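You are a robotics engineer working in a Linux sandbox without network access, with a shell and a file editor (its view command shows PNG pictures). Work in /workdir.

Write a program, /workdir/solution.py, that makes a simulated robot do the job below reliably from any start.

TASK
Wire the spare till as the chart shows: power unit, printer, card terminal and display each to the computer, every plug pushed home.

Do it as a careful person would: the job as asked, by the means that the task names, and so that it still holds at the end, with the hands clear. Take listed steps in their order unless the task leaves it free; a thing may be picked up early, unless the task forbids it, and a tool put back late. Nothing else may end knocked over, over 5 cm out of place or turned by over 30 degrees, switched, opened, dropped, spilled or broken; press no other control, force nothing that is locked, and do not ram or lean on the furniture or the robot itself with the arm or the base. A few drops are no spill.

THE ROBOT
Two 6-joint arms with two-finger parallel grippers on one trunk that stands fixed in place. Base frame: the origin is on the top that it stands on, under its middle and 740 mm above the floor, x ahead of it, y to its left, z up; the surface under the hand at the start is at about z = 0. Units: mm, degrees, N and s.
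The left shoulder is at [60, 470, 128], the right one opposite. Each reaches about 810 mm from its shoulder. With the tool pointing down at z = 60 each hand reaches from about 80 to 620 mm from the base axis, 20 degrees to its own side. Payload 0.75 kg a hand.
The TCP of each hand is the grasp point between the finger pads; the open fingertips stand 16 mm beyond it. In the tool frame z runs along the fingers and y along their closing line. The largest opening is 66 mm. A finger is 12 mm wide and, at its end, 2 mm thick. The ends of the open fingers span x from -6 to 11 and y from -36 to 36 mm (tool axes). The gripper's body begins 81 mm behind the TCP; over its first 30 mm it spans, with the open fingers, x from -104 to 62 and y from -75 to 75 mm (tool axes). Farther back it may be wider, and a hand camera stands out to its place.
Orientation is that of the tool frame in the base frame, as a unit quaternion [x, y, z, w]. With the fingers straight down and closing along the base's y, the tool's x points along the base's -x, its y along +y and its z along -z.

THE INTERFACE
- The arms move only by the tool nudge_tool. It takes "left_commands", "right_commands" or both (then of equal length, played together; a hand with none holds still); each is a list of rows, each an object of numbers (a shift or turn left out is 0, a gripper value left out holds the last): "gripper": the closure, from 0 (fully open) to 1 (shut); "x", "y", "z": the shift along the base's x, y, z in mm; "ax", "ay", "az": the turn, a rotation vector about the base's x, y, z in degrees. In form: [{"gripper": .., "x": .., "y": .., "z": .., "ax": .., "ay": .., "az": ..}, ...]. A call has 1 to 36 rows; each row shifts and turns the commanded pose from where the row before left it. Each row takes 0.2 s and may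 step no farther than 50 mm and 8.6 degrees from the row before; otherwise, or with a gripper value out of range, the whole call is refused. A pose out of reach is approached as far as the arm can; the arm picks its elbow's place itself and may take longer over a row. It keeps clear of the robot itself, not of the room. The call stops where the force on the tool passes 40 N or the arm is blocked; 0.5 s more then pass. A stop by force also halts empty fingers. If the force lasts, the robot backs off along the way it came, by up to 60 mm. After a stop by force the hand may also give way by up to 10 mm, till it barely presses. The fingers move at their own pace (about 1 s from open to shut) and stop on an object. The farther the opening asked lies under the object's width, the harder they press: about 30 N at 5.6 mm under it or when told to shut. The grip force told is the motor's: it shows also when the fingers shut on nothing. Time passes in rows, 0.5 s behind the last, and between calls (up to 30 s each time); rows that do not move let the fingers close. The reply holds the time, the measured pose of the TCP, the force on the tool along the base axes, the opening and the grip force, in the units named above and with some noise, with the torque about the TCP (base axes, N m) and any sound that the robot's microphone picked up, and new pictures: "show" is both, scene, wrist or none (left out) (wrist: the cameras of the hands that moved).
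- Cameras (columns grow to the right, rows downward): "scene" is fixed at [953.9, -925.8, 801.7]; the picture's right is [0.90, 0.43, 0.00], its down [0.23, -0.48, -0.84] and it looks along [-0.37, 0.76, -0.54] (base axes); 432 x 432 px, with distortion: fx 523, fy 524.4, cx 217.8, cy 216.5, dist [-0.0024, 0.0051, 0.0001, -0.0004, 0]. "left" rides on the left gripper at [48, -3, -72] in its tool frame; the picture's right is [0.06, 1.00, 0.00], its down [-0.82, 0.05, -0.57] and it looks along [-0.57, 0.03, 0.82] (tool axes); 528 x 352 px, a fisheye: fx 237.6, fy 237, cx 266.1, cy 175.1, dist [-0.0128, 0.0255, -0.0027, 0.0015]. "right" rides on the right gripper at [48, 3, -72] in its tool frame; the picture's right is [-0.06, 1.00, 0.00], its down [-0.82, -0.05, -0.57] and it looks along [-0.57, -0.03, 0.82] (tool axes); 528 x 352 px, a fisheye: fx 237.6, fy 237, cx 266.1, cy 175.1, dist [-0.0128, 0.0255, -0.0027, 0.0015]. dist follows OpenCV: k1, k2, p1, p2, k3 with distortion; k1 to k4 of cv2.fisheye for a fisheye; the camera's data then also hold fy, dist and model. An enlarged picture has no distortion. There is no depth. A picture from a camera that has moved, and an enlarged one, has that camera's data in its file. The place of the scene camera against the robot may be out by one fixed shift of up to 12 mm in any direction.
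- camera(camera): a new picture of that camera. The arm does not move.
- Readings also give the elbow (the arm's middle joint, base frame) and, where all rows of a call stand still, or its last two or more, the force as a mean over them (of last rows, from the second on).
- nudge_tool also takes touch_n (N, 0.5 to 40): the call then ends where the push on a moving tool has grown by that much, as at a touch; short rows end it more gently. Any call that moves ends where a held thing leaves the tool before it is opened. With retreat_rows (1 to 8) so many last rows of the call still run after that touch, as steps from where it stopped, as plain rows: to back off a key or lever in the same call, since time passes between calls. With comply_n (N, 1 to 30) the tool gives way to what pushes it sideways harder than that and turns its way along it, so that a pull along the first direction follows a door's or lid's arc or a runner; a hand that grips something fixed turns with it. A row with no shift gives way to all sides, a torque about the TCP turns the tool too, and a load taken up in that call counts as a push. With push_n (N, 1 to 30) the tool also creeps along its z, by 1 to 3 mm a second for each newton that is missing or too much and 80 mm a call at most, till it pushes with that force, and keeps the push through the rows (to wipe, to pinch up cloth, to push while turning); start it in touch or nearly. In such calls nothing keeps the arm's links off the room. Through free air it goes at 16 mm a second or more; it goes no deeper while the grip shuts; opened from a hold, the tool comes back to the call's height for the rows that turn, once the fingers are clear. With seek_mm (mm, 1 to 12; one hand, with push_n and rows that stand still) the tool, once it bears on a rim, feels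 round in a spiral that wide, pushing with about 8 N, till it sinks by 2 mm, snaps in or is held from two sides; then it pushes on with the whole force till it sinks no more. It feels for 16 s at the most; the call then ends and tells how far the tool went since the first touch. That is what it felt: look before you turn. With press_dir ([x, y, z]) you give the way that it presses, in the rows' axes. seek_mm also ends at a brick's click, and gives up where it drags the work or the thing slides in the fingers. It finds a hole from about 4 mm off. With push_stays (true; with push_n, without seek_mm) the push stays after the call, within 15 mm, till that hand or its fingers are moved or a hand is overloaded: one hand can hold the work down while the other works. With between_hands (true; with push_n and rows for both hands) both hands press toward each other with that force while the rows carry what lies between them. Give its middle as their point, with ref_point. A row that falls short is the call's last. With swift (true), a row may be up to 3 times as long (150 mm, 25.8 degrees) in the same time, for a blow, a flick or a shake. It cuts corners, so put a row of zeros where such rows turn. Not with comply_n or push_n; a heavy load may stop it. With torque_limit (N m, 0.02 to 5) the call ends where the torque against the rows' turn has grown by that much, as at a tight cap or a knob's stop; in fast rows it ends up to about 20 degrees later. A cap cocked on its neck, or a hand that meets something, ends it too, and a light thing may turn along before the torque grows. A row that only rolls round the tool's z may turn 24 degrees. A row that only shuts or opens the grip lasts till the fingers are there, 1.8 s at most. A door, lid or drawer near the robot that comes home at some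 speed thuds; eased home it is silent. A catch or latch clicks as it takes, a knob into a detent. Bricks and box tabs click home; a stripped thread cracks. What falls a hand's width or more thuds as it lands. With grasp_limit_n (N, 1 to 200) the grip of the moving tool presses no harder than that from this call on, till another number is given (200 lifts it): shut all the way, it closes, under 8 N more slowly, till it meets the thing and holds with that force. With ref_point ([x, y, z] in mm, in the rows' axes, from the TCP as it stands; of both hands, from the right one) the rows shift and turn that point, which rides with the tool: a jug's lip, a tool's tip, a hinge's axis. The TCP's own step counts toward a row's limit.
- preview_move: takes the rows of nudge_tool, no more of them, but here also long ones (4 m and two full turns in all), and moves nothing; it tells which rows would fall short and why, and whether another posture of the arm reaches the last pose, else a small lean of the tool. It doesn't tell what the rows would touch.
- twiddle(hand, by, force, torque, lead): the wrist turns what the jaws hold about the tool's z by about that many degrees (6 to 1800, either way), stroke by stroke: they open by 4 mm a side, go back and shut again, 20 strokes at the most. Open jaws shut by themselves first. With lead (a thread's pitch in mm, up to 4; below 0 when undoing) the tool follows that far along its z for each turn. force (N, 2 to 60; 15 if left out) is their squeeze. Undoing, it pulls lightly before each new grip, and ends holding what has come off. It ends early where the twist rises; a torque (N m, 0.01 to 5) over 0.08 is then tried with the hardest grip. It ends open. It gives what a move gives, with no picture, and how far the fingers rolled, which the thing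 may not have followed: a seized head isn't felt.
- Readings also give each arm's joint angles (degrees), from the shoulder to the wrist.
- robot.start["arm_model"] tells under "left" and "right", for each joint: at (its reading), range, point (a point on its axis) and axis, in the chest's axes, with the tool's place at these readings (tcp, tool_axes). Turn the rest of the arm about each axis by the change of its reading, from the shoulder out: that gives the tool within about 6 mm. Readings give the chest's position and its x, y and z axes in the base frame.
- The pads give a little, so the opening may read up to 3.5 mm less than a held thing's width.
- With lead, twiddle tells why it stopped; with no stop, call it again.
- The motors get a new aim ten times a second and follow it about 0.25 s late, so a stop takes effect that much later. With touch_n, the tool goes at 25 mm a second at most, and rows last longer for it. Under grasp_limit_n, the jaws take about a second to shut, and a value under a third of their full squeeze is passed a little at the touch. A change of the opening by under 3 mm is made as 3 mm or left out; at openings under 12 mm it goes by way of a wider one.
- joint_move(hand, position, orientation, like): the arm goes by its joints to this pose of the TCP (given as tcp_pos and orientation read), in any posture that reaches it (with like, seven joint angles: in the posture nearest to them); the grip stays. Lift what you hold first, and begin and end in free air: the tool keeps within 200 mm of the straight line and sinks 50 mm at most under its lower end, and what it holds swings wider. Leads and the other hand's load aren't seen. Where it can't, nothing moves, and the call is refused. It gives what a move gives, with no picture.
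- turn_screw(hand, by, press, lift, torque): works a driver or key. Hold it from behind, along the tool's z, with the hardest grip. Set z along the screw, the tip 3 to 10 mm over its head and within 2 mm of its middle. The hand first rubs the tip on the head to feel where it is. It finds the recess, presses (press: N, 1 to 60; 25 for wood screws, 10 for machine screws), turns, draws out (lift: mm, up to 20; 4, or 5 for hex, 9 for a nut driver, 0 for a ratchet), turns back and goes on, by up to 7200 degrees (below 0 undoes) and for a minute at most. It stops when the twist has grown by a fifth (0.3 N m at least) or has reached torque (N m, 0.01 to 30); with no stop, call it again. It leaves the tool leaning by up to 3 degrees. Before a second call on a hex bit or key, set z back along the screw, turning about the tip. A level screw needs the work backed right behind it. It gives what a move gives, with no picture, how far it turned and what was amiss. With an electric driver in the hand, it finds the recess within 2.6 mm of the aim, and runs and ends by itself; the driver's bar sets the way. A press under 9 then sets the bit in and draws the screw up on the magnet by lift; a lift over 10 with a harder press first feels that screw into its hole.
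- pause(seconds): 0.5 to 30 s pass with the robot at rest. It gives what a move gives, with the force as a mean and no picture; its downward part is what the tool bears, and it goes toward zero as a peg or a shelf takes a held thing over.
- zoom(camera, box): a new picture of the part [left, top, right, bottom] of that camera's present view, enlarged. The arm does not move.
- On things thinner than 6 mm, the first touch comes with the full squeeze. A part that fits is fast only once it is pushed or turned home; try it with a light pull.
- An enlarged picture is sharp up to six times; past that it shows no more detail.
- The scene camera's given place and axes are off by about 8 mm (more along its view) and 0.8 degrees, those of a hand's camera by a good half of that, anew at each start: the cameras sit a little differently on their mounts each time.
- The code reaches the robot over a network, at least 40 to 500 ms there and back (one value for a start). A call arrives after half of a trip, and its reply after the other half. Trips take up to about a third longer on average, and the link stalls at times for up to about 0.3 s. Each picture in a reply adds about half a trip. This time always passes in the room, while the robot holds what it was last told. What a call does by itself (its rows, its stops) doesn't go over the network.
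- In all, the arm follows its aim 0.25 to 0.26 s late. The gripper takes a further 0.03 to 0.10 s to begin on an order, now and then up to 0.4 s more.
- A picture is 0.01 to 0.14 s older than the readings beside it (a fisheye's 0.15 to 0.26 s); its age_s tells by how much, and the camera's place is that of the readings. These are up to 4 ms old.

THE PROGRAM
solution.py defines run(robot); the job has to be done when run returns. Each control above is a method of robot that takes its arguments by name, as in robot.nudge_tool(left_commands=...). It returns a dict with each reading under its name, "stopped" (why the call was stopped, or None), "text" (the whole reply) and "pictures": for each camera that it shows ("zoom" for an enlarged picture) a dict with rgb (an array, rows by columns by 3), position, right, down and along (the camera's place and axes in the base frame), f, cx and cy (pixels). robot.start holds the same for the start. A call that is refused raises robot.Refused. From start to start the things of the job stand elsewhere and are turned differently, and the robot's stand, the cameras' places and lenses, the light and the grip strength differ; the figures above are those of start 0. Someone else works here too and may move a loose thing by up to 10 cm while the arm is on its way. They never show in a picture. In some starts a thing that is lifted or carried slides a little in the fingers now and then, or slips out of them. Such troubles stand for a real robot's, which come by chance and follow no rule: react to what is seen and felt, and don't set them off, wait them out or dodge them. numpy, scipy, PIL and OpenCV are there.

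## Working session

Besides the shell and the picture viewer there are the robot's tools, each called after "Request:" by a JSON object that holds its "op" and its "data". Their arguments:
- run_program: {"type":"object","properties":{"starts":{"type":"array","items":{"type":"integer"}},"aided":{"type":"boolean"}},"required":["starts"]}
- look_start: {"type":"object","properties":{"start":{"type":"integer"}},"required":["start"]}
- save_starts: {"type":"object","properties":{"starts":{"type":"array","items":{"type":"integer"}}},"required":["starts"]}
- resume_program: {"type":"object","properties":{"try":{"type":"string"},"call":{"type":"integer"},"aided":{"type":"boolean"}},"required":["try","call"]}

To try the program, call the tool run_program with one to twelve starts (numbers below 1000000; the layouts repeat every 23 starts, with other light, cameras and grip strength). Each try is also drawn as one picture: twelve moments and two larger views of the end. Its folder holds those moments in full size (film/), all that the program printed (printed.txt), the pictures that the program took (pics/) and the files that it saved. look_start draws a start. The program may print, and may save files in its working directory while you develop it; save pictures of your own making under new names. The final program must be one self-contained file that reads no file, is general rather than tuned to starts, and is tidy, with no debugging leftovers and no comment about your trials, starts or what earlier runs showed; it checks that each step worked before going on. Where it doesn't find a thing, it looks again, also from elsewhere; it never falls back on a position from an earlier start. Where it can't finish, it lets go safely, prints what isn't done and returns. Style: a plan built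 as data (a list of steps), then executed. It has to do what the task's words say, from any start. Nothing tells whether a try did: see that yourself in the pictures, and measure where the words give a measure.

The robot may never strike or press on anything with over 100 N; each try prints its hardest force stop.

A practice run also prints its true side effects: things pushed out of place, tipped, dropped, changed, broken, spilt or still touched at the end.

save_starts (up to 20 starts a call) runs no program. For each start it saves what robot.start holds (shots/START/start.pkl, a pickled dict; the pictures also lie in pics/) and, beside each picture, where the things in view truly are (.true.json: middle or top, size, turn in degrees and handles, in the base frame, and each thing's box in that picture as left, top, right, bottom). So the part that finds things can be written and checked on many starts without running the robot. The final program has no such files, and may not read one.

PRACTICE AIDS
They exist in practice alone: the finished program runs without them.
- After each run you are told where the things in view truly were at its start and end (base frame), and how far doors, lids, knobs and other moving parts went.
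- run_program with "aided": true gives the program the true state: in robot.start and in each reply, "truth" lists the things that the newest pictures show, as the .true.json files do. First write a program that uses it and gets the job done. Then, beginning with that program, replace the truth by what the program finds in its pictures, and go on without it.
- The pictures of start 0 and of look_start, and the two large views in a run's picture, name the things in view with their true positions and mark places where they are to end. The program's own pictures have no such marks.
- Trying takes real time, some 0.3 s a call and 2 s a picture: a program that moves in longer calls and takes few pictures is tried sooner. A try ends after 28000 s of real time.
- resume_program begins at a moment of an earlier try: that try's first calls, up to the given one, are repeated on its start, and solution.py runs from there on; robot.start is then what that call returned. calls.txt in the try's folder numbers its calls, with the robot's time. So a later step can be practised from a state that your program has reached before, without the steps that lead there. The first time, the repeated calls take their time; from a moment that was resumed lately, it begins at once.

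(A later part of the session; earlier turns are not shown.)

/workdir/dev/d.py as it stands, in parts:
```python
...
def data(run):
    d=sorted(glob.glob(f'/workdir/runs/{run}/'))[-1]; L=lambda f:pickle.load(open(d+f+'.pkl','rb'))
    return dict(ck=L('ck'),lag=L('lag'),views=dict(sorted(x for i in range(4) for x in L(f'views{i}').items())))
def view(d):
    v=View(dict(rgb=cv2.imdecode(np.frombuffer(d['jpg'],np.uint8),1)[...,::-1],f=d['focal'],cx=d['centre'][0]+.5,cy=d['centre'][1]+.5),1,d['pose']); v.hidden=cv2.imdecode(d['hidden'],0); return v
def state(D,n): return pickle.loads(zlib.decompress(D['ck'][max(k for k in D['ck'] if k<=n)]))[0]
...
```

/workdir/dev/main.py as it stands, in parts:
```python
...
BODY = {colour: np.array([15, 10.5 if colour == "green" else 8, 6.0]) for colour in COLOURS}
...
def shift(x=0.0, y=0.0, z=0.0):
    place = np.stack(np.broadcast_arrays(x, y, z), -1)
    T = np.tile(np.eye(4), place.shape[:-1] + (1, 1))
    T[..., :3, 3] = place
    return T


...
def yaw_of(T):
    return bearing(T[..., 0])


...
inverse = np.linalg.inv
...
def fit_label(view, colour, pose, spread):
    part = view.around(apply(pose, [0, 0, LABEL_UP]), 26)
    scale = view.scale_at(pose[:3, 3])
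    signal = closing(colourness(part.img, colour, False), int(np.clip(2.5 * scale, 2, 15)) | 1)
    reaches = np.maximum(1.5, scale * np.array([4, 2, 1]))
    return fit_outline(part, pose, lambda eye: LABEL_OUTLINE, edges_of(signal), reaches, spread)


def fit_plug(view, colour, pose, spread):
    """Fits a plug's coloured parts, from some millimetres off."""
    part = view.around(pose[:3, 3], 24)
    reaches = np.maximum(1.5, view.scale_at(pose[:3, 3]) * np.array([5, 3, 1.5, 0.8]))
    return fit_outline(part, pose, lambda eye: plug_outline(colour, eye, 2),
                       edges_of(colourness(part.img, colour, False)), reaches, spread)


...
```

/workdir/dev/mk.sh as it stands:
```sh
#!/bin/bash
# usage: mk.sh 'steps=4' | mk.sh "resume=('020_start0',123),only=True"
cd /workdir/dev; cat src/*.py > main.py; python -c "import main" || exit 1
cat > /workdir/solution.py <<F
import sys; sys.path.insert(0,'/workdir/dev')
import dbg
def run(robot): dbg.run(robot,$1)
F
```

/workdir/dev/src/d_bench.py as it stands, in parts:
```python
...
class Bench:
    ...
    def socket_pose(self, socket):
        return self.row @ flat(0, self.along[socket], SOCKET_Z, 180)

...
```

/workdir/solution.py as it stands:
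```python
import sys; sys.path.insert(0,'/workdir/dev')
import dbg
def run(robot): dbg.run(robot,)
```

```bash
cd /workdir/dev && cat src/b_vision.py
```

```text
# -------------------------------------------------------------------------------------------- vision

VIVID, PALE = 0.24, 0.14  # the least saturation of a coloured thing, and of a label that its text washes out


def white_gains(rgb):
    pixels = np.asarray(rgb)[::3, ::3].reshape(-1, 3).astype(float)
    top = pixels.max(1)
    pixels = pixels[(top < 252) & (top > 60) & (pixels.min(1) > 0.6 * top)]
    pixels = pixels[pixels.sum(1) >= np.percentile(pixels.sum(1), 60)]
    return (1 / np.median(pixels / pixels.mean(1, keepdims=True), axis=0)).astype(np.float32)


def colourness(img, colour, relative=True):
    hue, saturation, top = cv2.split(cv2.cvtColor(img, cv2.COLOR_RGB2HSV))
    middle, width = HUES[colour]
    return np.clip((width - np.abs(wrap(hue - middle))) / 8, 0, 1) * saturation * top / (top + 30 if relative else 255)


def closing(img, size):
    return cv2.morphologyEx(img, cv2.MORPH_CLOSE, np.ones((size, size)))


def sample(img, uv, outside=np.nan):
    uv = np.asarray(uv, np.float32)
    count = uv.size // 2
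    values = cv2.remap(img, np.resize(uv, (count // 1024 + 1, 1024, 2)), None, cv2.INTER_LINEAR,
                       borderValue=(outside,) * 4)
    return values.reshape(-1, *img.shape[2:])[:count].reshape(uv.shape[:-1] + img.shape[2:])


def camera_pose(picture):
    axes = np.array([picture["right"], picture["down"], picture["along"]], float).T
    return frame(Rotation.from_matrix(axes), picture["position"])


class View:
    """An undistorted picture, its camera's pose, and the pixels that are known to show nothing of use."""

    def __init__(self, picture, gains, pose):
        self.img = np.minimum(picture["rgb"] * gains, 255 * np.min(gains), dtype=np.float32)  # glare stays white
        self.focal, self.centre = picture["f"], np.array([picture["cx"], picture["cy"]]) - 0.5
        self.pose = pose
        self.hidden = np.zeros(self.img.shape[:2], np.uint8)

    def pixels(self, local):
        return local[..., :2] / np.maximum(local[..., 2:], 1e-3) * self.focal + self.centre

    def project(self, points):
        return self.pixels(apply(inverse(self.pose), points))

    def rays(self, uv):
        xy = (np.asarray(uv, float) - self.centre) / self.focal
        return unit(np.concatenate([xy, np.ones_like(xy[..., :1])], -1)) @ self.pose[:3, :3].T

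    def at_height(self, uv, z):
        rays = self.rays(uv)
        return self.pose[:3, 3] + rays * (z - self.pose[2, 3]) / np.minimum(rays[..., 2:], -1e-3)

    def scale_at(self, points):
        return self.focal / np.maximum(apply(inverse(self.pose), points)[..., 2], 1)

    def cover(self, solids, grow=0):
        """The pixels that convex solids, each given by its corners, cover."""
        mask = np.zeros_like(self.hidden)
        for corners in solids:
            hull = cv2.convexHull(np.clip(self.project(corners), -1e4, 1e4).round().astype(np.int32))
            cv2.fillConvexPoly(mask, hull, 1)
            cv2.polylines(mask, [hull], True, 1, 2 * grow + 1)
        return mask

    def coloured(self, colour, least=VIVID):
        return ((colourness(self.img, colour) > least) & (self.hidden == 0)).astype(np.uint8)

    def around(self, point, radius):
        """The part of this view about a point."""
        uv = self.project(point + CORNERS * radius)
        size = np.array(self.img.shape[1::-1])
        u, v = low = np.clip(uv.min(0) - 12, 0, size - 2).astype(int)
        right, bottom = np.clip(uv.max(0) + 12, low + 2, size).astype(int)
        cx, cy = self.centre - low + 0.5
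        part = View({"rgb": self.img[v:bottom, u:right], "f": self.focal, "cx": cx, "cy": cy}, 1, self.pose)
        part.hidden = np.ascontiguousarray(self.hidden[v:bottom, u:right])
        return part


def snap(signal, uv, normal, reach, blur, ridge=False):
    """Moves outline points along their normals to the signal's steepest fall, or to its ridge."""
    step, half = (blur / 4, 12) if ridge else (max(0.5, blur / 2), 4)
    lag = np.arange(-half, half + 1) * step / blur
    kernel = (1 - lag ** 2 if ridge else -lag) * np.exp(-0.5 * lag ** 2)
    kernel = (kernel - kernel.mean()) / kernel.clip(0).sum()
    count = int(np.ceil(reach / step)) + 1 + half
    t = np.arange(-count, count + 1) * step
    profile = sample(signal, uv[:, None] + t[:, None] * normal[:, None])
    response = np.nan_to_num(np.lib.stride_tricks.sliding_window_view(profile, len(kernel), axis=1) @ kernel)
    response = length(response) if response.ndim == 3 else response
    t = t[half:-half]
    k = 1 + np.argmax((response * (1 - 0.4 * (t / t[-1]) ** 2))[:, 1:-1], axis=1)
    a, b, c = (response[np.arange(len(uv)), k + d] for d in (-1, 0, 1))
    offset = t[k] + step * np.clip(0.5 * (c - a) / np.maximum(2 * b - a - c, 1e-9), -1, 1)
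    return uv + offset[:, None] * normal, np.where((b >= a) & (b >= c), b, 0)


def fit_outline(view, pose, outline, find, reaches, spread, start=None):
    """Fits a thing's pose to the edges that are found about its outline.

    Gives the pose and the shares of the visible and of the whole outline that lie on edges.
    """
    x = np.zeros(6) if start is None else untwist(inverse(pose) @ start)
    to_camera = inverse(view.pose) @ pose
    for reach in reaches:
        T = to_camera @ twist(x)
        points, along, outward = outline(inverse(T)[:3, 3])
        uv, ahead, outside = (view.pixels(apply(T, points + d)) for d in (0, 0.1 * along, 0.1 * outward))
        normal = unit(ahead - uv)[:, ::-1] * [1, -1]
        normal *= np.where(np.sum(normal * (outside - uv), 1) < 0, -1, 1)[:, None]
        found, good = find(uv, normal, reach)
        shown = sample(view.hidden, found, 1) == 0
        good &= shown
        if good.sum() < 8:
            return pose, 0.0, 0.0

        def misses(x):
            return np.sum((view.pixels(apply(to_camera @ twist(x), points[good])) - found[good]) * normal[good], 1)

        x = solve(misses, x, spread, max(0.3, reach / 6))
    matched = np.sum(np.abs(misses(x)) < max(0.9, 0.45 * reach))
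    return pose @ twist(x), matched / shown.sum(), matched / len(uv)


def edges_of(signal):
    def find(uv, normal, reach):
        found, strength = snap(signal, uv, normal, reach, max(0.8, reach / 8))
        return found, strength > max(0.04, 0.35 * np.percentile(strength, 75))
    return find


def edge(a, b, outward, count):
    """Points of a straight piece of outline, with its direction and the way out at each."""
    a, b = np.asarray(a, float), np.asarray(b, float)
    t = (np.arange(count)[:, None] + 0.5) / count
    return np.stack([a + t * (b - a), np.tile(unit(b - a), (count, 1)), np.tile(outward, (count, 1))])


def rectangle(half, up, counts):
    w, h = half
    return np.concatenate([piece for s in (-1, 1) for piece in (
        edge([0, 1 - w, up + s * h], [0, w - 1, up + s * h], [0, 0, s], counts[0]),
        edge([0, s * w, up + 0.9 - h], [0, s * w, up + h - 0.9], [0, s, 0], counts[1]))], 1)


def ring(x, radius, count=16):
    a = np.arange(count) * 2 * np.pi / count
    return np.stack([np.full(count, x), radius * np.cos(a), radius * np.sin(a)], 1)


LABEL_OUTLINE = rectangle(LABEL, LABEL_UP, (14, 6))


def rim_outline(colour):
    if colour != "red":
        return rectangle(RIM[colour], 0, (16, 12))
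    out = ring(0, 1, 56)
    return np.stack([RIM[colour][0] * out, np.cross([1, 0, 0], out), out])


def plug_solids(colour):
    """Body, strain relief, tip and the start of the cord, each as corners and a rounding."""
    half, (reach, w, h) = BODY[colour], TIP[colour]
    tip = [ring(half[0] + x, w - less) if colour == "red" else
           lattice([half[0] + x], (less - w, w - less), (less - h, h - less))
           for x, less in ((0, 0), (reach - CHAMFER, 0), (reach, CHAMFER))]
    tail = -half[0] - RELIEF
    return [(CORNERS * (half - ROUNDING), ROUNDING), (np.r_[ring(-half[0], 4.17), ring(tail, 2.93)], 0),
            (np.concatenate(tip), 0), (np.r_[ring(tail, 1.7), ring(tail - 12, 2.2)], 0)]


def plug_outline(colour, eye, parts):
    """The silhouette of a plug's first parts, as seen from the eye."""
    axis = unit(-eye)
    side = unit(np.cross(axis, [0.9, 0.4, 0.01]))

    def seen(points):
        local = (points - eye) @ np.array([side, np.cross(axis, side), axis]).T
        return (length(eye) * local[:, :2] / local[:, 2:]).astype(np.float32)

    hulls = [(corners[cv2.convexHull(seen(corners), returnPoints=False)[:, 0]], rounding)
             for corners, rounding in plug_solids(colour)]
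    pieces = []
    for k, (hull, rounding) in enumerate(hulls[:parts]):
        loop = np.r_[hull, hull[:1]]
        run = np.r_[0, np.cumsum(length(np.diff(seen(loop), axis=0)))]
        share, i = np.modf(np.interp(np.arange(0.4, run[-1] - 0.01, 0.8), run, np.arange(len(run))))
        a, b = loop[i.astype(int)], loop[i.astype(int) + 1]
        outward = unit(np.cross(a - eye, b - eye))
        outward *= np.sign(np.sum(outward * (a - hull.mean(0)), 1, keepdims=True))
        points = a + share[:, None] * (b - a) + rounding * outward
        free = np.ones(len(points), bool)
        for m, (other, grown) in enumerate(hulls):
            tip_behind_body = (k, m) == (0, 2) and eye[0] < BODY[colour][0]
            if m != k and not tip_behind_body:
                polygon = seen(other)
                free &= [cv2.pointPolygonTest(polygon, p, True) < -0.7 - grown for p in seen(points).tolist()]
        pieces.append(np.stack([points, unit(b - a), outward])[:, free])
    return np.concatenate(pieces, 1)


def fit_label(view, colour, pose, spread):
    part = view.around(apply(pose, [0, 0, LABEL_UP]), 26)
    scale = view.scale_at(pose[:3, 3])
    signal = closing(colourness(part.img, colour, False), int(np.clip(2.5 * scale, 2, 15)) | 1)
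    reaches = np.maximum(1.5, scale * np.array([4, 2, 1]))
    return fit_outline(part, pose, lambda eye: LABEL_OUTLINE, edges_of(signal), reaches, spread)


def fit_plug(view, colour, pose, spread):
    """Fits a plug's coloured parts, from some millimetres off."""
    part = view.around(pose[:3, 3], 24)
    reaches = np.maximum(1.5, view.scale_at(pose[:3, 3]) * np.array([5, 3, 1.5, 0.8]))
    return fit_outline(part, pose, lambda eye: plug_outline(colour, eye, 2),
                       edges_of(colourness(part.img, colour, False)), reaches, spread)


def refine_plug(view, colour, pose, spread):
    """Fits a plug with its metal tip, in a picture from close by."""
    scale = max(3.0, view.scale_at(pose[:3, 3]))

    def find(uv, normal, reach):
        found, strength = snap(view.img, uv, normal, reach, 0.2 * scale)
        return found, strength > 18

    fits = [fit_outline(view, pose, lambda eye: plug_outline(colour, eye, 3), find, scale * np.array([1, 0.6, 0.5]),
                        spread, start) for start in (pose, fit_plug(view, colour, pose, spread)[0])]
    return max(fits, key=lambda fit: fit[1])


def blobs(mask):
    """Middle, area and direction of each patch in a mask."""
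    for contour in cv2.findContours(mask, cv2.RETR_LIST, cv2.CHAIN_APPROX_SIMPLE)[0]:
        m = cv2.moments(cv2.convexHull(contour))
        if m["m00"] >= 40:
            a = 0.5 * np.arctan2(2 * m["mu11"], m["mu20"] - m["mu02"])
            yield np.array([m["m10"], m["m01"]]) / m["m00"], m["m00"], np.array([np.cos(a), np.sin(a)])


def find_labels(view, colour, yaw=None, spread=(8, 8, 1, .3, .3, 8), shades=(VIVID, PALE)):
    """Middles of the labels of a colour on dark, upright faces."""
    labels, dark = [], max(150, 0.7 * np.percentile(view.img[::8, ::8], 90))
    for uv, area, direction in chain(*(blobs(closing(view.coloured(colour, least), 5)) for least in shades)):
        p, q = view.at_height([uv, uv + direction], SOCKET_Z + LABEL_UP)
        if not on_bench(p):
            continue
        inward = np.cross(q - p, [0, 0, 1])
        inward *= np.sign(inward @ (p - view.pose[:3, 3]))
        pose = flat(p[0], p[1], SOCKET_Z, bearing(inward) if yaw is None else yaw)
        expected = cv2.contourArea(cv2.convexHull(view.project(apply(pose, LABEL_OUTLINE[0])).astype(np.float32)))
        if not 0.4 * expected < area < 2.2 * expected:
            continue
        pose, _, share = fit_label(view, colour, pose, spread)
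        surround = sample(view.img, view.project(apply(pose, LABEL_OUTLINE[0] + 3.5 * LABEL_OUTLINE[2])), 0)
        if share > 0.48 and np.median(surround.max(1)) < dark:
            labels.append(apply(pose, [0, 0, LABEL_UP]))
    return labels


def find_chart(view):
    """The pose of the chart, which faces the table's middle, if enough of its coloured marks show."""
    columns = shift(y=(np.arange(len(COLOURS)) - 1.5) * CHART_PITCH)
    probes = [[0, side * (half[0] - 5), z] for half, z in CHART_MARKS for side in (-1, 1)]
    x, y, yaw = options(range(20, 580, 6), range(-320, 321, 6), range(-72, 73, 4))
    charts = flat(x, y, 0, yaw + 180 * (x > 300))
    tints = [closing(colourness(view.img, colour), int(view.focal / 200) | 1) for colour in COLOURS]
    covered = sum(sample(tint.clip(0, 2 * VIVID), view.project(apply(charts @ column, probes)), 0).sum(1)
                  for tint, column in zip(tints, columns))
    chart = charts[covered.argmax()]
    points, *ways = np.concatenate([rectangle(half, z, (int(half[0] / 2), 5)) for half, z in CHART_MARKS], 1)
    outline = apply(columns, points).reshape(-1, 3), *np.tile(ways, (1, len(columns), 1))
    reaches = np.clip(view.scale_at(apply(chart, probes[0])) * np.array([8, 5, 3, 2]), 2, 40)
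    chart, _, share = fit_outline(view, chart, lambda eye: outline, edges_of(np.max(tints, 0)), reaches,
                                  (15, 15, 0.7, .02, .02, 5))
    DBG("chartfit", chart, share)
    return flat(*chart[:2, 3], 0, yaw_of(chart)) @ shift(-3) if share > 0.26 else None


def on_bench(points):
    return (np.abs(points[..., 0] - 320) < 450) & (np.abs(points[..., 1]) < 700)


def find_computer(view):
    """The frame along whose y the most labels stand as they do on the computer, and how many do."""
    labels, best, best_score = {colour: find_labels(view, colour) for colour in COLOURS}, (None, 0), 0
    for first, last in combinations(COLOURS, 2):
        for p, q in product(labels[first], labels[last]):
            along = unit(q - p)
            middle = (p + q - along * (PORTS[first] + PORTS[last])) / 2
            misses = [min((length((label - middle - along * y)[:2]) for label in labels[colour]), default=np.inf)
                      for colour, y in PORTS.items()]
            scores = [1 - miss / 30 for miss in misses if miss < 9]
            if len(scores) > 1 and sum(scores) > best_score:
                best, best_score = (flat(*middle[:2], 0, bearing(along) - 90), len(scores)), sum(scores)
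    return best


def find_plugs(view, colour, within):
    """Poses of the plugs of a colour that lie on the table, the clearest first."""
    half = BODY[colour]
    probes = np.array([(x, y, 0, 1.0) for x in (-11, -5.5, 0, 5.5, 10) for y in (2 - half[1], 0, half[1] - 2)]
                      + [(-x, 0, 0, 1.5) for x in (17, 21, 25, 29)] + [(20, 0, 0, -2), (25, 0, 0, -1)]
                      + [(x, s * y, 0, -0.6) for s in (-1, 1)
                         for x, y in ((-24, 8), (-30, 8), (-7, half[1] + 7), (7, half[1] + 7), (22, 6))])
    probes, weights = probes[:, :3], probes[:, 3] / probes[:, 3].clip(0).sum()
    offsets, yaws = lattice(range(-12, 13, 2), range(-12, 13, 2), [0]), np.arange(0, 360, 10)
    mask = closing(view.coloured(colour), 3)
    soft = cv2.GaussianBlur(np.where(view.hidden, np.float32(0.4), mask), (0, 0), 1.2)
    plugs = []
    for _ in range(5):
        v, u = np.nonzero(mask)
        places = view.at_height(np.stack([u, v], 1), half[2])
        thickness = cv2.distanceTransform(mask, cv2.DIST_L2, 5)[v, u] / view.scale_at(places) * within(places)
        if thickness.max(initial=0) < 4.4:
            break
        middle = places[thickness.argmax()]
        probed = middle + offsets[:, None, None] + apply(turn(Z, yaws), probes)
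        scores = sample(soft, view.project(probed), 0.4) @ weights
        i, j = np.unravel_index(scores.argmax(), scores.shape)
        doubt = 500 / length(middle - view.pose[:3, 3])
        pose, _, share = fit_plug(view, colour, flat(*middle + offsets[i], yaws[j]), (8, 8, doubt, doubt, doubt, 15))
        score = sample(soft, view.project(apply(pose, probes)), 0.4) @ weights
        if share > 0.3 and score > 0.5:
            plugs.append((share + score, flat(*view.at_height(view.project(pose[:3, 3]), LYING_Z), yaw_of(pose))))
        mask &= 1 - view.cover([apply(pose, CORNERS * half), middle + 4 * CORNERS])
    return [pose for _, pose in sorted(plugs, key=lambda plug: -plug[0])]


def find_crossings(view, lower, upper):
    """Where a cord of one colour runs over one of another, which shows as a gap in the lower."""
    contours = cv2.findContours(view.coloured(lower), cv2.RETR_EXTERNAL, cv2.CHAIN_APPROX_NONE)[0]
    pieces = [contour[:, 0] for contour in contours if cv2.contourArea(contour) > 60]
    cover, places = cv2.dilate(view.coloured(upper), np.ones((5, 5))), []
    for a, b in combinations([piece for piece in pieces if on_bench(view.at_height(piece[0], CORD_Z))], 2):
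        distances, nearest = cKDTree(a).query(b)
        gap = np.linspace(a[nearest[distances.argmin()]], b[distances.argmin()], 12)
        ends = view.at_height(gap[[0, -1]], CORD_Z)
        if length(ends[1] - ends[0]) < 75 and sample(cover, gap[3:-3], 0).mean() > 0.4:
            places.append(ends.mean(0))
    return np.reshape(places, (-1, 3))


def fit_socket(view, colour, pose, search, spread):
    """Fits a socket's bright rim and its label. Gives the pose and the share of them that was found."""
    scale = view.scale_at(pose[:3, 3])
    light = np.log(view.img.min(2) + 25)
    tint = closing(colourness(view.img, colour), int(3.4 * scale) | 1)
    ground = cv2.morphologyEx(cv2.blur(light, (3, 3)), cv2.MORPH_OPEN, np.ones((int(2.2 * scale) | 1,) * 2))
    ridges = np.clip(cv2.GaussianBlur(light - ground, (0, 0), 0.45 * scale) / 0.3, 0, 1) * (tint < 0.2)
    ridges = np.where(view.hidden, 0.3, ridges).astype(np.float32)
    marked = np.where(view.hidden, 0.5, tint > 0.2).astype(np.float32)
    rim, (label, _, outward) = rim_outline(colour), LABEL_OUTLINE
    steps = np.arange(-search, search + 0.1, 0.6) * scale
    moves = np.stack(np.meshgrid(steps, steps), -1).reshape(-1, 1, 2)
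    eye, guesses = view.pose[:3, 3], []
    for nearer in (-search / 2, 0, search / 2):
        T = shift(*nearer * unit(eye - pose[:3, 3])) @ pose
        score = sum(weight * sample(image, view.project(apply(T, points)) + moves, 0.3).mean(1)
                    for weight, image, points in ((1, ridges, rim[0]), (1, marked, label - 1.5 * outward),
                                                  (-1, marked, label + 1.5 * outward)))
        place = eye + view.rays(view.project(T[:3, 3]) + moves[score.argmax(), 0]) * length(T[:3, 3] - eye)
        guesses.append((score.max(), shift(*place - pose[:3, 3]) @ pose))
    count = rim.shape[1]

    def find(uv, normal, reach):
        found, strength = map(np.concatenate, zip(snap(light, uv[:count], normal[:count], reach, 0.45 * scale, True),
                                                  snap(tint, uv[count:], normal[count:], 1.5 * reach, 0.3 * scale)))
        return found, strength > 0.08

    return fit_outline(view, pose, lambda eye: np.concatenate([rim, LABEL_OUTLINE], 1), find,
                       scale * np.array([1.6, 1, 0.5]), spread, max(guesses, key=lambda guess: guess[0])[1])[:2]


def finger_outline(gap):
    y = gap / 2
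    return np.concatenate([piece for s in (-1, 1) for piece in (
        edge([8.81, s * (y + 2.59), 14], [13.52, s * (y + 13.32), -10], [1, 0, 0.5], 12),
        edge([7.42, s * y, 16], [-0.48, s * y, 16], [0, -s, 0], 8),
        edge([-2.21, s * (y + 0.2), 14], [-12.4, s * (y + 3), -14], [0, -s, 0], 10))], 1)


def fit_mount(mount, shots):
    """Where a hand's camera sits, from the fingers' edges in views at several openings."""
    x = np.zeros(6)
    for reach in (40, 25, 12, 6, 3):
        edges = []
        for view, gap in shots:
            points, along, outward = finger_outline(gap)
            uv, ahead, outside = (view.pixels(apply(inverse(mount @ twist(x)), points + d))
                                  for d in (0, 0.1 * along, 0.1 * outward))
            normal = unit(ahead - uv)[:, ::-1] * [1, -1]
            normal *= np.sign(np.sum(normal * (outside - uv), 1))[:, None]
            found, strength = snap(-np.log(view.img.max(2) + 25), uv, normal, reach, max(1, reach / 10))
            edges.append((view, points, found, normal * (strength > 0.3)[:, None]))

        def misses(x):
            T = inverse(mount @ twist(x))
            return np.concatenate([np.sum((v.pixels(apply(T, p)) - f) * n, 1) for v, p, f, n in edges])

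        x = solve(misses, x, (2.2, 2.2, 5.5, .35, .35, .35), max(0.5, reach / 8))
    return mount @ twist(x)
```

```bash
cd /workdir/dev && cat src/c_rig.py; cat dbg.py d.py t7.py t4.py
```

```text
# --------------------------------------------------------------------------------------------- arms

FULL_GAP = 66.0
STIFFNESS = np.array([72, 400, 300, 50, 130, 12])  # of the joints, in N m a radian
WAIST_TORQUE = 8.6  # N m
LAG_SPREAD = np.array([.1, .5, .2, .15, .15, .1])
AIM_SCATTER = np.array([.45, .45, .45, .05, .05, .05])  # what a call adds to the aim by chance
FINGER_BOX, WIDE_BOX = [146, 20, 386, 260], [116, 10, 416, 290]


class Arm:
    """An arm's readings, its aim, and what has been learnt of its errors."""

    def __init__(self, side, start):
        self.side = side
        self.offsets = np.zeros(6)  # true less read joint angles
        self.lag = np.array([[-.2, .5, -.3, -.3, -.3, -.2], [.2, 2.1, .7, .3, .3, .2]])  # after rising, after falling
        self.doubt = np.diag(np.r_[LAG_SPREAD, LAG_SPREAD, np.zeros(6)] ** 2)  # covariance of the lags and the aim
        self.read(start)
        self.set_aim(self.reading, 8)
        self.lens = start["pictures"][side]
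        self.gains = white_gains(self.lens["rgb"])
        self.mount = inverse(self.pose) @ camera_pose(self.lens)
        self.rest = np.array([45 * SIDES[side], -12, 95, 0, 95, 0.0])

    def set_aim(self, aim, doubt):
        self.aim = aim
        self.doubt[12:], self.doubt[:, 12:] = 0, 0
        self.doubt[12:, 12:] = np.diag((doubt * AIM_SCATTER) ** 2)

    def read(self, reply):
        told = frame(Rotation.from_quat(reply[self.side + "_orientation"]), reply[self.side + "_tcp_pos"])
        joints = np.delete(reply[self.side + "_joint angles"], 2) * JOINT_SIGNS[self.side]
        J, miss = jacobian(self.side, joints), step_between(tool_at(self.side, joints), told)
        self.reading = joints + np.linalg.solve(J.T @ J + 2 * np.eye(6), J.T @ miss)
        self.gap, self.squeeze = reply[self.side + "_grip_width"], reply[self.side + "_finger_force"]
        self.force = np.array(reply[self.side + "_ft_force"])

    @property
    def joints(self):
        return self.reading + self.offsets

    @property
    def pose(self):
        return tool_at(self.side, self.joints)

    def joint_room(self, joints):
        """Degrees left to the nearest joint limit, or to a wrist that is too straight."""
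        read = joints - self.offsets
        return np.minimum(np.minimum(read - JOINT_LOW, JOINT_HIGH - read).min(-1), joints[..., 4] - 15)

    def reach_room(self, tool):
        return FULL_REACH - length(wrist_of(self.side, tool))

    def course(self, start, end, pace):
        """Joint angles, row by row, that swing the fingers round the shoulder from one posture to another."""
        a, b = tool_at(self.side, [start, end])[:, :3, 3] - shoulder(self.side)
        rows = int(np.ceil(max(length(b - a) / pace, np.abs(end - start).max() / min(7.5, pace), 1)))
        t = np.linspace(0, 1, rows + 1)[1:, None]
        joints = start + t * (end - start)
        a, b = (np.array([length(p[:2]), np.arctan2(p[1], p[0]), p[2]]) for p in (a, b))
        radius, angle, z = (a + t * (b - a)).T
        tools = tool_at(self.side, joints)
        tools[:, :3, 3] = shoulder(self.side) + np.stack([radius * np.cos(angle), radius * np.sin(angle), z], 1)
        return joints + wrap(joints_for(self.side, tools) - joints)

    def aims_for(self, course):
        """Aims that make up for each joint's lag, and the way each joint moves last."""
        here, way, aims = self.reading, np.zeros(6), []
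        for goal in course - self.offsets:
            moving = np.abs(goal - here) > 0.04
            way = np.where(moving, np.sign(goal - here), way)
            here = np.where(moving, goal, here)
            aims.append(goal - (self.lag[0] * (1 + way) + self.lag[1] * (1 - way)) / 2)
        return np.array(aims), way

    def learn(self, way, moved):
        """A Kalman filter for the lags and the aim, fed by the joints that slid to rest."""
        change = np.diag((LAG_SPREAD * min(0.05 + np.abs(moved).max() / 40, 1)) ** 2)
        self.doubt[:12, :12] += np.kron([[1, 0.6], [0.6, 1]], change)
        H = np.c_[np.diag(way > 0), np.diag(way < 0), np.linalg.pinv(jacobian(self.side, self.aim))][way != 0]
        surprise = (self.reading - self.aim)[way != 0] - H[:, :12] @ self.lag.ravel()
        gain = self.doubt @ H.T @ inverse(H @ self.doubt @ H.T + 0.05 ** 2 * np.eye(len(H)))
        self.doubt -= gain @ H @ self.doubt
        self.lag += (gain[:12] @ surprise).reshape(2, 6)
        self.aim = self.aim + np.linalg.pinv(jacobian(self.side, self.aim)) @ gain[12:] @ surprise

    def box_round(self, point, radius):
        """The part of the hand camera's fisheye picture that shows a ball."""
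        local = apply(inverse(self.pose @ self.mount), point)
        off_axis = np.arctan2(length(local[:2]), local[2])
        middle = unit(local[:2]) * off_axis * self.lens["f"] + [self.lens["cx"], self.lens["cy"]]
        half = int(np.clip(self.lens["f"] * np.arctan2(radius, length(local)), 45, 140))
        u, v = np.clip(middle, half, np.array(np.shape(self.lens["rgb"])[1::-1]) - half).astype(int).tolist()
        return [u - half, v - half, u + half, v + half]


class Rig:
    """Moves the arms and takes the pictures."""

    def __init__(self, robot):
        self.robot = robot
        self.arms = [Arm(side, robot.start) for side in SIDES]
        self.scene = robot.start["pictures"]["scene"]
        self.scene_pose, self.scene_gains = camera_pose(self.scene), white_gains(self.scene["rgb"])
        self.sounds = ""

    def call(self, control, **arguments):
        reply = getattr(self.robot, control)(**arguments)
        for arm in self.arms:
            arm.read(reply)
        self.sounds += str(reply.get("heard", ""))
        return reply

    def heard(self, sound):
        return sound in self.sounds

    def fix_aim(self, arm):
        """Rows only shift the aim, and it strays, so it is set outright now and then, to where the arm rests."""
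        aim = arm.reading - arm.lag.mean(0)
        tool = tool_at(arm.side, aim)
        try:
            reply = self.call("joint_move", hand=arm.side, position=tool[:3, 3].tolist(),
                              orientation=Rotation.from_matrix(tool[:3, :3]).as_quat().tolist(),
                              like=np.insert(aim * JOINT_SIGNS[arm.side], 2, 0).tolist())
        except self.robot.Refused:
            return
        arm.set_aim(*((arm.reading, 8) if reply["stopped"] else (aim, 1)))

    def play(self, aims, still=1):
        """Plays equally many joint aims for each arm as rows. Tells why it stopped, if it did."""
        rows = {arm: [] for arm in aims}
        for goals in zip(*aims.values()):
            goals = np.clip(goals, JOINT_LOW + 0.3, JOINT_HIGH - 0.3)
            steps = np.array([step_between(*tool_at(arm.side, [arm.aim, goal])) for arm, goal in zip(aims, goals)])
            turned = np.abs(goals - [arm.aim for arm in aims]).max()
            parts = int(max(length(steps[:, :3]).max() / 45, length(steps[:, 3:]).max() / 8.2, turned / 3 - 4)) + 1
            for arm, goal in zip(aims, goals):
                tools = tool_at(arm.side, np.linspace(arm.aim, goal, parts + 1))
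                rows[arm] += [dict(zip(("x", "y", "z", "ax", "ay", "az"), step_between(A, B).tolist()))
                              for A, B in zip(tools, tools[1:])]
                arm.aim = goal
        rows = {arm.side + "_commands": its + [{"x": 0}] * still for arm, its in rows.items()}
        for first in range(0, max(map(len, rows.values())), 36):
            stopped = self.call("nudge_tool", **{name: its[first:first + 36] for name, its in rows.items()})["stopped"]
            for arm in aims:
                arm.doubt[12:, 12:] += np.diag(AIM_SCATTER ** 2)
            if stopped:
                for arm in aims:
                    arm.set_aim(arm.reading, 8)
                return stopped
        return None

    def follow(self, courses, still=1):
        """Moves arms along courses of true joint angles through free air, and learns their lag."""
        before = {arm: arm.reading for arm in courses}
        planned = {arm: arm.aims_for(np.asarray(course)) for arm, course in courses.items()}
        stopped = self.play({arm: aims for arm, (aims, _) in planned.items()}, still)
        if stopped:
            raise Trouble(stopped)
        for arm, (_, way) in planned.items():
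            if np.abs(arm.reading - arm.aim).max() > 12:
                raise Trouble("the arm is kept off its course")
            moved = arm.reading - before[arm]
            telling = (np.abs(moved) > 0.06) & ((way == 0) | (len(courses[arm]) == 1))
            arm.learn(np.where(telling, np.sign(moved), way), moved)

    def glide(self, arm, tools, pace=10, still=1):
        """Moves through free air to a pose, or through several."""
        stops = [arm.joints, *joints_for(arm.side, tools).reshape(-1, 6)]
        self.follow({arm: np.concatenate([arm.course(a, b, pace) for a, b in zip(stops, stops[1:])])}, still)

    def settle(self, arm, tool, point, tolerance):
        """Brings a frame on the tool within a tolerance along and about its axes, sparing the sticky shoulder."""
        self.glide(arm, tool, 5)
        goal = tool @ point
        weigh = np.kron(np.eye(2), goal[:3, :3].T) / np.array(tolerance)[:, None]
        for _ in range(4):
            miss = weigh @ step_between(arm.pose @ point, goal)
            if np.abs(miss).max() < 1:
                return
            J = weigh @ jacobian(arm.side, arm.joints, point)
            for reluctance in (1e6, 1.0):
                step = np.linalg.solve(J.T @ J + np.diag([0.1, reluctance, 0.1, 0.1, 0.1, 0.1]), J.T @ miss)
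                if np.abs(miss - J @ step).max() < 0.8:
                    break
            self.follow({arm: [arm.joints + step]})

    def press(self, arm, tool, point, force, rows=2):
        """Aims at a pose, and so far beyond that the soft joints exert a force at a frame on the tool.

        The arm counts as blocked when its waist lags too far, so the other joints take over from there.
        """
        joints = joints_for(arm.side, tool)
        levers = np.degrees(jacobian(arm.side, joints, point)[:3].T) / 1000
        torque = levers[0] @ force + STIFFNESS[0] * np.radians(joints[0] - arm.joints[0])
        excess = torque - np.clip(torque, -WAIST_TORQUE, WAIST_TORQUE)
        if excess:
            sideways = (tool @ point)[:3, Y]
            force = force - sideways * np.clip(excess / (levers[0] @ sideways), -12, 12)
        aim = arm.aims_for(joints[None])[0][0] + np.degrees(levers @ force / STIFFNESS)
        stopped = self.play({arm: np.linspace(arm.aim, aim, rows + 1)[1:]}, 0)
        if stopped:
            self.fix_aim(arm)
        return stopped

    def sink(self, arm, bottom, floor):
        """Lets a tool that is on its way down go on to a height, or until it rests lightly on the floor.

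        Sticky joints hold a stretched arm back even in the air, so only a greater lag tells of a touch.
        """
        give = np.interp(stretch(arm.side, arm.pose), (300, 600), (4, 12))
        down = joints_for(arm.side, shift(z=-1) @ arm.pose) - joints_for(arm.side, arm.pose)
        aimed = height = arm.pose[2, 3]
        drag = arm.force[2]
        while height > bottom + 1.5:
            step = min(give / 2, height - bottom)
            self.play({arm: [arm.aim + step * down]})
            aimed, height = aimed - step, arm.pose[2, 3]
            if height - aimed > give + max(height - floor, 0) or arm.force[2] > drag + 12 + give:
                self.play({arm: [arm.aim - (height - aimed - give / 2) * down]}, 0)
                return

    def open(self, arms, gap):
        closure = float(np.clip(1 - gap / FULL_GAP, 0, 1))
        if self.call("nudge_tool", **{arm.side + "_commands": [{"gripper": closure}] for arm in arms})["stopped"]:
            for arm in arms:
                arm.set_aim(arm.reading, 8)

    def hand_view(self, arm, box):
        view = View(self.robot.zoom(camera=arm.side, box=box)["pictures"]["zoom"], arm.gains, arm.pose @ arm.mount)
        rings = apply(arm.pose, finger_rings(arm.gap))
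        view.hidden = view.cover([np.r_[a, b] for finger in rings for a, b in zip(finger, finger[1:])], 2)
        return view

    def in_scene(self, points):
        local = apply(inverse(self.scene_pose), points)
        return (np.abs(local[..., :2]) * self.scene["f"] < local[..., 2:] * (len(self.scene["rgb"]) / 2 - 6)).all(-1)

    def scene_view(self, zone):
        """The scene camera's view of a convex zone, put together from enlarged pictures."""
        rows, columns = np.shape(self.scene["rgb"])[:2]
        whole = View({"rgb": np.zeros((4 * rows, 4 * columns, 3)), **{k: 4 * self.scene[k] for k in ("f", "cx", "cy")}},
                     1, self.scene_pose)
        wanted = whole.cover([zone])[::4, ::4]
        whole.hidden[:] = 1
        for i, j in product(range(4), repeat=2):
            box = [j * columns // 4, i * rows // 4, (j + 1) * columns // 4, (i + 1) * rows // 4]
            if wanted[box[1]:box[3], box[0]:box[2]].mean() < 0.01:
                continue
            tile = View(self.robot.zoom(camera="scene", box=box)["pictures"]["zoom"], self.scene_gains, whole.pose)
            ratio = tile.focal / whole.focal
            corners = (np.array([[0, 0], tile.img.shape[1::-1]]) - tile.centre) / ratio + whole.centre
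            (left, top), (right, bottom) = np.clip(corners + [[0], [1.5]], 0, [4 * columns, 4 * rows]).astype(int)
            uv = np.stack(np.meshgrid(range(left, right), range(top, bottom)), -1)
            whole.img[top:bottom, left:right] = cv2.remap(
                tile.img, ((uv - whole.centre) * ratio + tile.centre).astype(np.float32), None, cv2.INTER_LINEAR,
                borderMode=cv2.BORDER_REPLICATE)
            whole.hidden[top:bottom, left:right] = 0
        return whole


"""dev wrapper: logging, checkpoints"""
import sys,os,pickle,zlib,time,traceback,glob,json,numpy as np,cv2
import main as M
np.set_printoptions(precision=1,suppress=True,linewidth=200)
class Proxy:
    def __init__(s,robot,n=0): s._r=robot; s.start=robot.start; s.Refused=robot.Refused; s.n=n; s.last=robot.start; s.truth=None
    def __getattr__(s,name):
        f=getattr(s._r,name)
        def g(**k):
            try: r=f(**k)
            except s.Refused as e: log('REFUSED',name,str(e)[:200]); raise
            s.n+=1
            if s.n>2200: raise SystemError('cap')
            if 'clock' in r: s.last=r
            if r.get('truth') and r.get('pictures'): s.truth=r['truth']
            if r.get('stopped') or r.get('heard'): log('  !',r.get('stopped') or '',r.get('heard',''))
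            return r
        return g
P=None; F=None; OUT=None; LAG=[]; STEP=0
def fmt(a):
    if isinstance(a,np.ndarray) and a.shape==(4,4): return str(np.r_[a[:3,3],M.Rotation.from_matrix(a[:3,:3]).as_euler('xyz',degrees=True)])
    if isinstance(a,M.Arm): return a.side
    if isinstance(a,(float,np.floating)): return '%.2f'%a
    if isinstance(a,(list,tuple)): return '('+' '.join(map(fmt,a))+')'
    return str(a)
def log(*a):
    OUT.write('%d t%.0f '%(P.n,P.last.get('clock',0))+' '.join(' '.join(map(fmt,a)).split())+'\n'); OUT.flush()
M.DBG=log; M.print=lambda *a:log('PRINT',*a)
def hook(obj,name,before=None,after=None):
    f=getattr(obj,name)
    def g(*a,**k):
        if before: before(*a,**k)
        r=f(*a,**k)
        if after: after(r,*a,**k)
        return r
    g.__name__=name; setattr(obj,name,g)
def saveview(v,name):
    cv2.imwrite(f'w{P.n:04d}_{name}.jpg',np.clip(v.img,0,255).astype(np.uint8)[...,::-1],[cv2.IMWRITE_JPEG_QUALITY,94,cv2.IMWRITE_JPEG_SAMPLING_FACTOR,cv2.IMWRITE_JPEG_SAMPLING_FACTOR_444])
    VIEWS[P.n]=dict(name=name,focal=v.focal,centre=v.centre,pose=v.pose,jpg=open(f'w{P.n:04d}_{name}.jpg','rb').read(),hidden=cv2.imencode('.png',v.hidden)[1]); os.remove(f'w{P.n:04d}_{name}.jpg')
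VIEWS={}; CK={}
def checkpoint(what,*args):
    if "haul" in vars(F): return
    r=F.rig.robot; F.rig.robot=None
    CK[P.n]=zlib.compress(pickle.dumps((F,STEP,what,args)),1); F.rig.robot=r; log('CK',what)
def blank(p): return {**p,'rgb':np.zeros_like(p['rgb'])}
def truth(c):
    return [np.r_[t['centre'],M.wrap(t['yaw']+90),t.get('tilt',0)] for t in (P.truth or []) if t['name']==c+' plug']
def holdfmt(h):
    p=M.apply(h,M.PAD[:3,3]); return np.r_[p,np.degrees(np.arctan2(-h[0,2],-h[2,2])),np.degrees(h[1,2]),np.degrees(h[1,0])]
def note(kind):
    def after(r,view,*a,**k):
        if P.n in VIEWS: VIEWS[P.n].setdefault('fits',[]).append((kind,a,r))
    return after
hook(M.Rig,'hand_view',after=lambda v,rig,arm,box:(saveview(v,arm.side),VIEWS[P.n].update(tool=arm.pose,gap=arm.gap)))
hook(M.Rig,'scene_view',after=lambda v,*a:saveview(v,'scene'))
hook(M.Rig,'follow',before=lambda rig,c,*a:LAG.append({arm.side:[arm.reading] for arm in c}),after=lambda r,rig,c,*a:[LAG[-1][arm.side].extend([arm.reading,arm.aim,np.array(c[arm])[-2:]-arm.offsets,arm.lag.copy(),P.n]) for arm in c])
WR=[]
hook(M.Rig,'call',after=lambda r,rig,c,**k:WR.append((P.n,c,r['stopped'],{a.side:(a.reading,a.aim.copy(),np.r_[a.force,r[a.side+'_ft_torque']],a.side+'_commands' in k or k.get('hand')==a.side,k.get('like')) for a in rig.arms})))
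hook(M,'refine_plug',after=note('plug')); hook(M,'fit_socket',after=note('socket'))
exec(open('/workdir/dev/hooks.py').read())
def run(robot,resume=None,steps=None,only=False,exp=None):
    global P,F,OUT,STEP
    OUT=open('log.txt','w'); P=Proxy(robot); t0=time.time(); c0=time.process_time(); first=0
    try:
        if resume:
            d,n=resume; F,STEP,what,args=pickle.loads(zlib.decompress(pickle.load(open(glob.glob(f'/workdir/runs/{d}/ck.pkl')[0],'rb'))[n])); P.n=n; F.rig.robot=P; first=STEP
            globals()['ARGS']=args; vars(F).setdefault('doubtful',set())
            if what!='step' and not exp:
                try: getattr(F,what)(*args); first+=1
                except M.Trouble as t: log('PRINT trouble',t); F.let_go()
        else:
            if 'scene' not in P.start.get('pictures',{}): P.start={**P.start,'pictures':{c:robot.camera(camera=c)['pictures'][c] for c in ('scene','left','right')}}
            F=M.Fitter(P); F.rig.scene=blank(F.rig.scene)
            for arm in F.rig.arms: arm.lens=blank(arm.lens)
        for STEP in range(first,0 if only else steps or 22):
            plan=M.SURVEY+M.wiring_plan(F.snags,STEP>3 and F.bench.cramped)
            if STEP>=len(plan): break
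            log('== STEP',STEP,plan[STEP][0]); checkpoint('step')
            if not F.attempt(*plan[STEP]): log('PRINT Not done')
        if exp: exec(open('/workdir/dev/'+exp).read(),{**vars(M),'F':F,'log':log,'truth':truth,'P':P})
        if not only: F.park(*F.rig.arms); F.bench.table_view()
    except Exception: log(traceback.format_exc())
    log('END real %.0f cpu %.0f filled %d'%(time.time()-t0,time.process_time()-c0,len(F.bench.filled)))
    pickle.dump(WR,open('wr.pkl','wb')); pickle.dump(CK,open('ck.pkl','wb')); pickle.dump(LAG,open('lag.pkl','wb')); N=list(VIEWS)
    for i in range(4): pickle.dump({n:VIEWS[n] for n in N[i::4]},open(f'views{i}.pkl','wb'))
import sys,glob,pickle,zlib,cv2,numpy as np
import main as M
from main import *
from u import grid
np.set_printoptions(precision=2,suppress=True,linewidth=200)
M.DBG=print
def data(run):
    d=sorted(glob.glob(f'/workdir/runs/{run}/'))[-1]; L=lambda f:pickle.load(open(d+f+'.pkl','rb'))
    return dict(ck=L('ck'),lag=L('lag'),views=dict(sorted(x for i in range(4) for x in L(f'views{i}').items())))
def view(d):
    v=View(dict(rgb=cv2.imdecode(np.frombuffer(d['jpg'],np.uint8),1)[...,::-1],f=d['focal'],cx=d['centre'][0]+.5,cy=d['centre'][1]+.5),1,d['pose']); v.hidden=cv2.imdecode(d['hidden'],0); return v
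def state(D,n): return pickle.loads(zlib.decompress(D['ck'][max(k for k in D['ck'] if k<=n)]))[0]
def rgb(v,g=.8): return np.ascontiguousarray((255*(np.clip(v.img,0,255)/255)**g).astype(np.uint8))
def dots(im,uv,col=(255,0,255)):
    for p in uv: cv2.circle(im,tuple(np.clip(p,-1e4,1e4).round().astype(int)),1,col,-1)
def top(v,row,y=560,k=1.6):
    yy,xx=np.meshgrid(np.arange(-y,y,k),np.arange(-90,290,k))
    return np.ascontiguousarray(sample(v.img,v.project(apply(row,np.stack([xx,yy,0*xx+3],-1))),0).clip(0,255).astype(np.uint8))
def pic(D,n):
    d=D['views'][n]; v=view(d); im=rgb(v)
    for kind,a,r in d.get('fits',[]):
        if kind=='plug': dots(im,v.project(apply(r[0],plug_outline(a[0],(inverse(r[0])@v.pose)[:3,3],3)[0])))
        else: dots(im,v.project(apply(r[0],np.r_[rim_outline(a[0])[0],LABEL_OUTLINE[0]])),(0,255,255))
    if d['name']=='scene': im=cv2.resize(im,(528,528),interpolation=cv2.INTER_AREA)
    cv2.putText(im,str(n),(5,30),0,1,(255,0,255),2); return im
if __name__=='__main__':
    # d.py RUN cols scale calls... | d.py RUN cols scale scene [from to]
    ims=[]
    for run in sorted(glob.glob('/workdir/runs/'+sys.argv[1])):
      D=data(run.split('/')[-1]); a=sys.argv[4:]
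      if a[0] in ('scene','last'):
        row=state(D,1e9).bench.row; lo,hi=map(int,a[1:]) if a[1:] else (0,1e9)
        N=[n for n,d in D['views'].items() if d['name']=='scene' and lo<=n<=hi]
        for n in N[-1:] if a[0]=='last' else N:
                im=top(view(D['views'][n]),row); cv2.putText(im,run.split('start')[1]+':'+str(n),(5,30),0,1,(255,0,255),2)
                if (im.max(2)>0).mean()>.5: ims.append(im)
      else:
        for x in a:
            lo,hi=map(int,(x.split('-')*2)[:2]); ims+=[pic(D,n) for n in D['views'] if lo<=n<=hi and (lo==hi or D['views'][n]['name']!='scene')]
    grid(ims,int(sys.argv[2]),'/workdir/v/a.png',float(sys.argv[3]))
from d import *
import re
M.DBG=lambda *a:None
xyy=lambda p:np.r_[p[:2,3],M.yaw_of(p)%360].round()
for run in sys.argv[1:]:
    D=dict(ck=pickle.load(open(f'/workdir/runs/{run}/ck.pkl','rb'))); L=open(f'/workdir/runs/{run}/log.txt').read().split('\n')
    for i,l in enumerate(L):
        if ' PICK ' not in l or not re.search('yellow|green',l): continue
        n=int(l.split()[0]); f=state(D,n); c=l.split()[4]; r=Router(f.bench,c,f.chance); m=r.next_move(.6)
        was=[x for x in L[i:] if ' PUT ' in x or ' PLUG ' in x][0].split(' ',2)[2]
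        new='PLUG'
        if m.spots:
            h=hold_of(c,m.grip); roll=joints_for(m.arm.side,gripping(c,m.plug,m.grip))[5]; cost,t=r.set_down(m.arm,h,roll,*m.spots); new=(round(cost,2),xyy(t@inverse(h)))
        print(run[9:],n,l.split(' ',3)[3],was[:50],'=>',m.arm.side,xyy(m.plug)[1],np.array(m.grip),new)
from d import *
D=data(sys.argv[1]); b=state(D,1e9).bench; s=Socket(sys.argv[2],sys.argv[3]); ims=[]
for n,d in D['views'].items():
    if d['name']!='scene' or n<int(sys.argv[4]): continue
    v=view(d); u,w=v.project(b.seated_pose(s)[:3,3]).astype(int); im=rgb(v)[max(w-90,0):w+130,max(u-110,0):u+170]
    if im.max()==0: continue
    im=cv2.resize(im,(420,330)); cv2.putText(im,str(n),(5,30),0,1,(255,0,255),2); ims.append(im)
grid(ims,4,'/workdir/v/a.png',.9)
```

```bash
cd /workdir/dev && ls ../runs | tail -50 | tr '\n' ' '; cat > t8.py <<'E'
from d import *
M.DBG=lambda *a:None
def measure(b,v,s):
    c=s.colour
    lab,sh,_=fit_label(v,c,b.socket_pose(s),(8,8,8,.3,.3,.3))
    seated=lab@shift(-BODY[c][0])
    plug,vis,share=max((fit_plug(v,c,seated@shift(-o),(6,1,1e-3,1,1,3)) for o in (0,4,8)),key=lambda f:f[2])
    l=inverse(seated)@plug
    return -l[0,3],l[1,3],yaw_of(l),share,sh
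for run in sorted(glob.glob('/workdir/runs/'+sys.argv[1])):
    try: D=data(run.split('/')[-1])
    except Exception: continue
    b=state(D,1e9).bench
    n=max(n for n,d in D['views'].items() if d['name']=='scene'); v=view(D['views'][n])
    print(run.split('/')[-1],' '.join('%s%s:%4.1f/%.2f'%(s.colour[0],s.device[0],*np.array(measure(b,v,s))[[0,3]]) for s in sorted(b.filled)))
E
./mk.sh ''; python t8.py '06[0-7]*'
```

```text
056_start239 056_start240 056_start244 056_start246 057_start216 057_start227 057_start244 058_start240 058_start244 058_start249 058_start250 058_start251 058_start252 058_start253 058_start254 058_start255 058_start256 058_start257 058_start258 059_start1000 059_start1001 059_start1002 059_start1003 059_start1004 059_start1005 059_start1006 059_start1007 059_start1008 059_start1009 059_start1010 059_start1011 060_start1006 061_start1006 062_start1006 063_start1006 064_start1006 065_start1006 066_start1006 067_start1004 067_start1008 067_start1009 067_start276 067_start277 067_start278 067_start279 067_start280 067_start281 067_start282 067_start283 067_start284 061_start1006 
062_start1006 
063_start1006 
064_start1006 
065_start1006 
066_start1006 
067_start1004 bc:-0.7/0.76 bp:-0.4/0.65 gc: 0.7/0.78 gd: 0.3/0.83 rc:-0.5/0.71 rp: 0.0/0.67 yc:-0.4/0.77 yc:-0.3/0.71
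067_start1008 bc: 0.2/0.80 bp:-0.0/0.92 gc:-0.3/0.70 gd: 0.2/0.71 rc: 0.4/0.81 rp: 0.4/0.83 yc: 0.2/0.85 yc: 0.2/0.82
067_start1009 bc:-0.2/0.84 bp:-0.0/0.91 gc:-0.8/0.77 gd: 0.2/0.79 rc: 0.6/0.86 rp: 1.2/0.79 yc:-0.0/0.87 yc: 0.3/0.91
067_start276 bc: 0.4/0.79 bp: 0.2/0.78 gc:-0.3/0.86 gd: 1.0/0.87 rc:-0.3/0.77 rp: 1.0/0.89 yc: 0.4/0.72 yc: 0.1/0.81
067_start277 bc:-0.5/0.74 bp: 0.3/0.64 gc: 0.0/0.72 gd:-0.4/0.73 rc: 0.4/0.81 rp:-0.4/0.82 yc:-0.0/0.87 yc:-0.4/0.64
067_start278 bc:-0.4/0.61 bp:-0.3/0.60 gc: 0.0/0.73 gd: 0.3/0.84 rc: 0.6/0.61 rp:-0.2/0.65 yc: 0.3/0.79 yc: 0.3/0.76
067_start279 bc: 0.0/0.80 bp:-0.6/0.59 gc: 0.5/0.79 gd: 0.0/0.74 rc:-0.4/0.75 rp:-0.9/0.67 yc: 0.1/0.68 yc: 0.2/0.73
067_start280 bc: 3.9/0.75 bp:-0.0/0.69 gc:-0.3/0.79 gd: 0.5/0.82 rc:-0.5/0.71 rp: 0.6/0.75 yc: 0.3/0.76 yc:-0.4/0.72
067_start281 bc: 0.1/0.80 bp:-0.2/0.76 gc: 0.3/0.80 gd: 0.6/0.68 rc:-0.1/0.89 rp:-0.6/0.74 yc: 0.3/0.66 yc:-0.5/0.72
067_start282 bc:-0.6/0.80 bp:-0.3/0.89 gc:-0.4/0.73 gd:-0.3/0.71 rc: 0.1/0.84 rp:-0.5/0.82 yc:-0.0/0.80 yc:-0.4/0.81
067_start283 bc:-0.5/0.76 bp: 0.3/0.78 gc:-0.7/0.68 gd: 0.2/0.68 rc:-0.1/0.69 rp: 0.4/0.80 yc:-0.2/0.71 yc: 0.4/0.74
067_start284 bc:-0.8/0.78 bp:-0.7/0.80 gc:-0.4/0.80 gd: 0.6/0.78 rc: 0.2/0.79 rp: 1.0/0.70 yc: 0.2/0.74 yc:-0.5/0.70
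```

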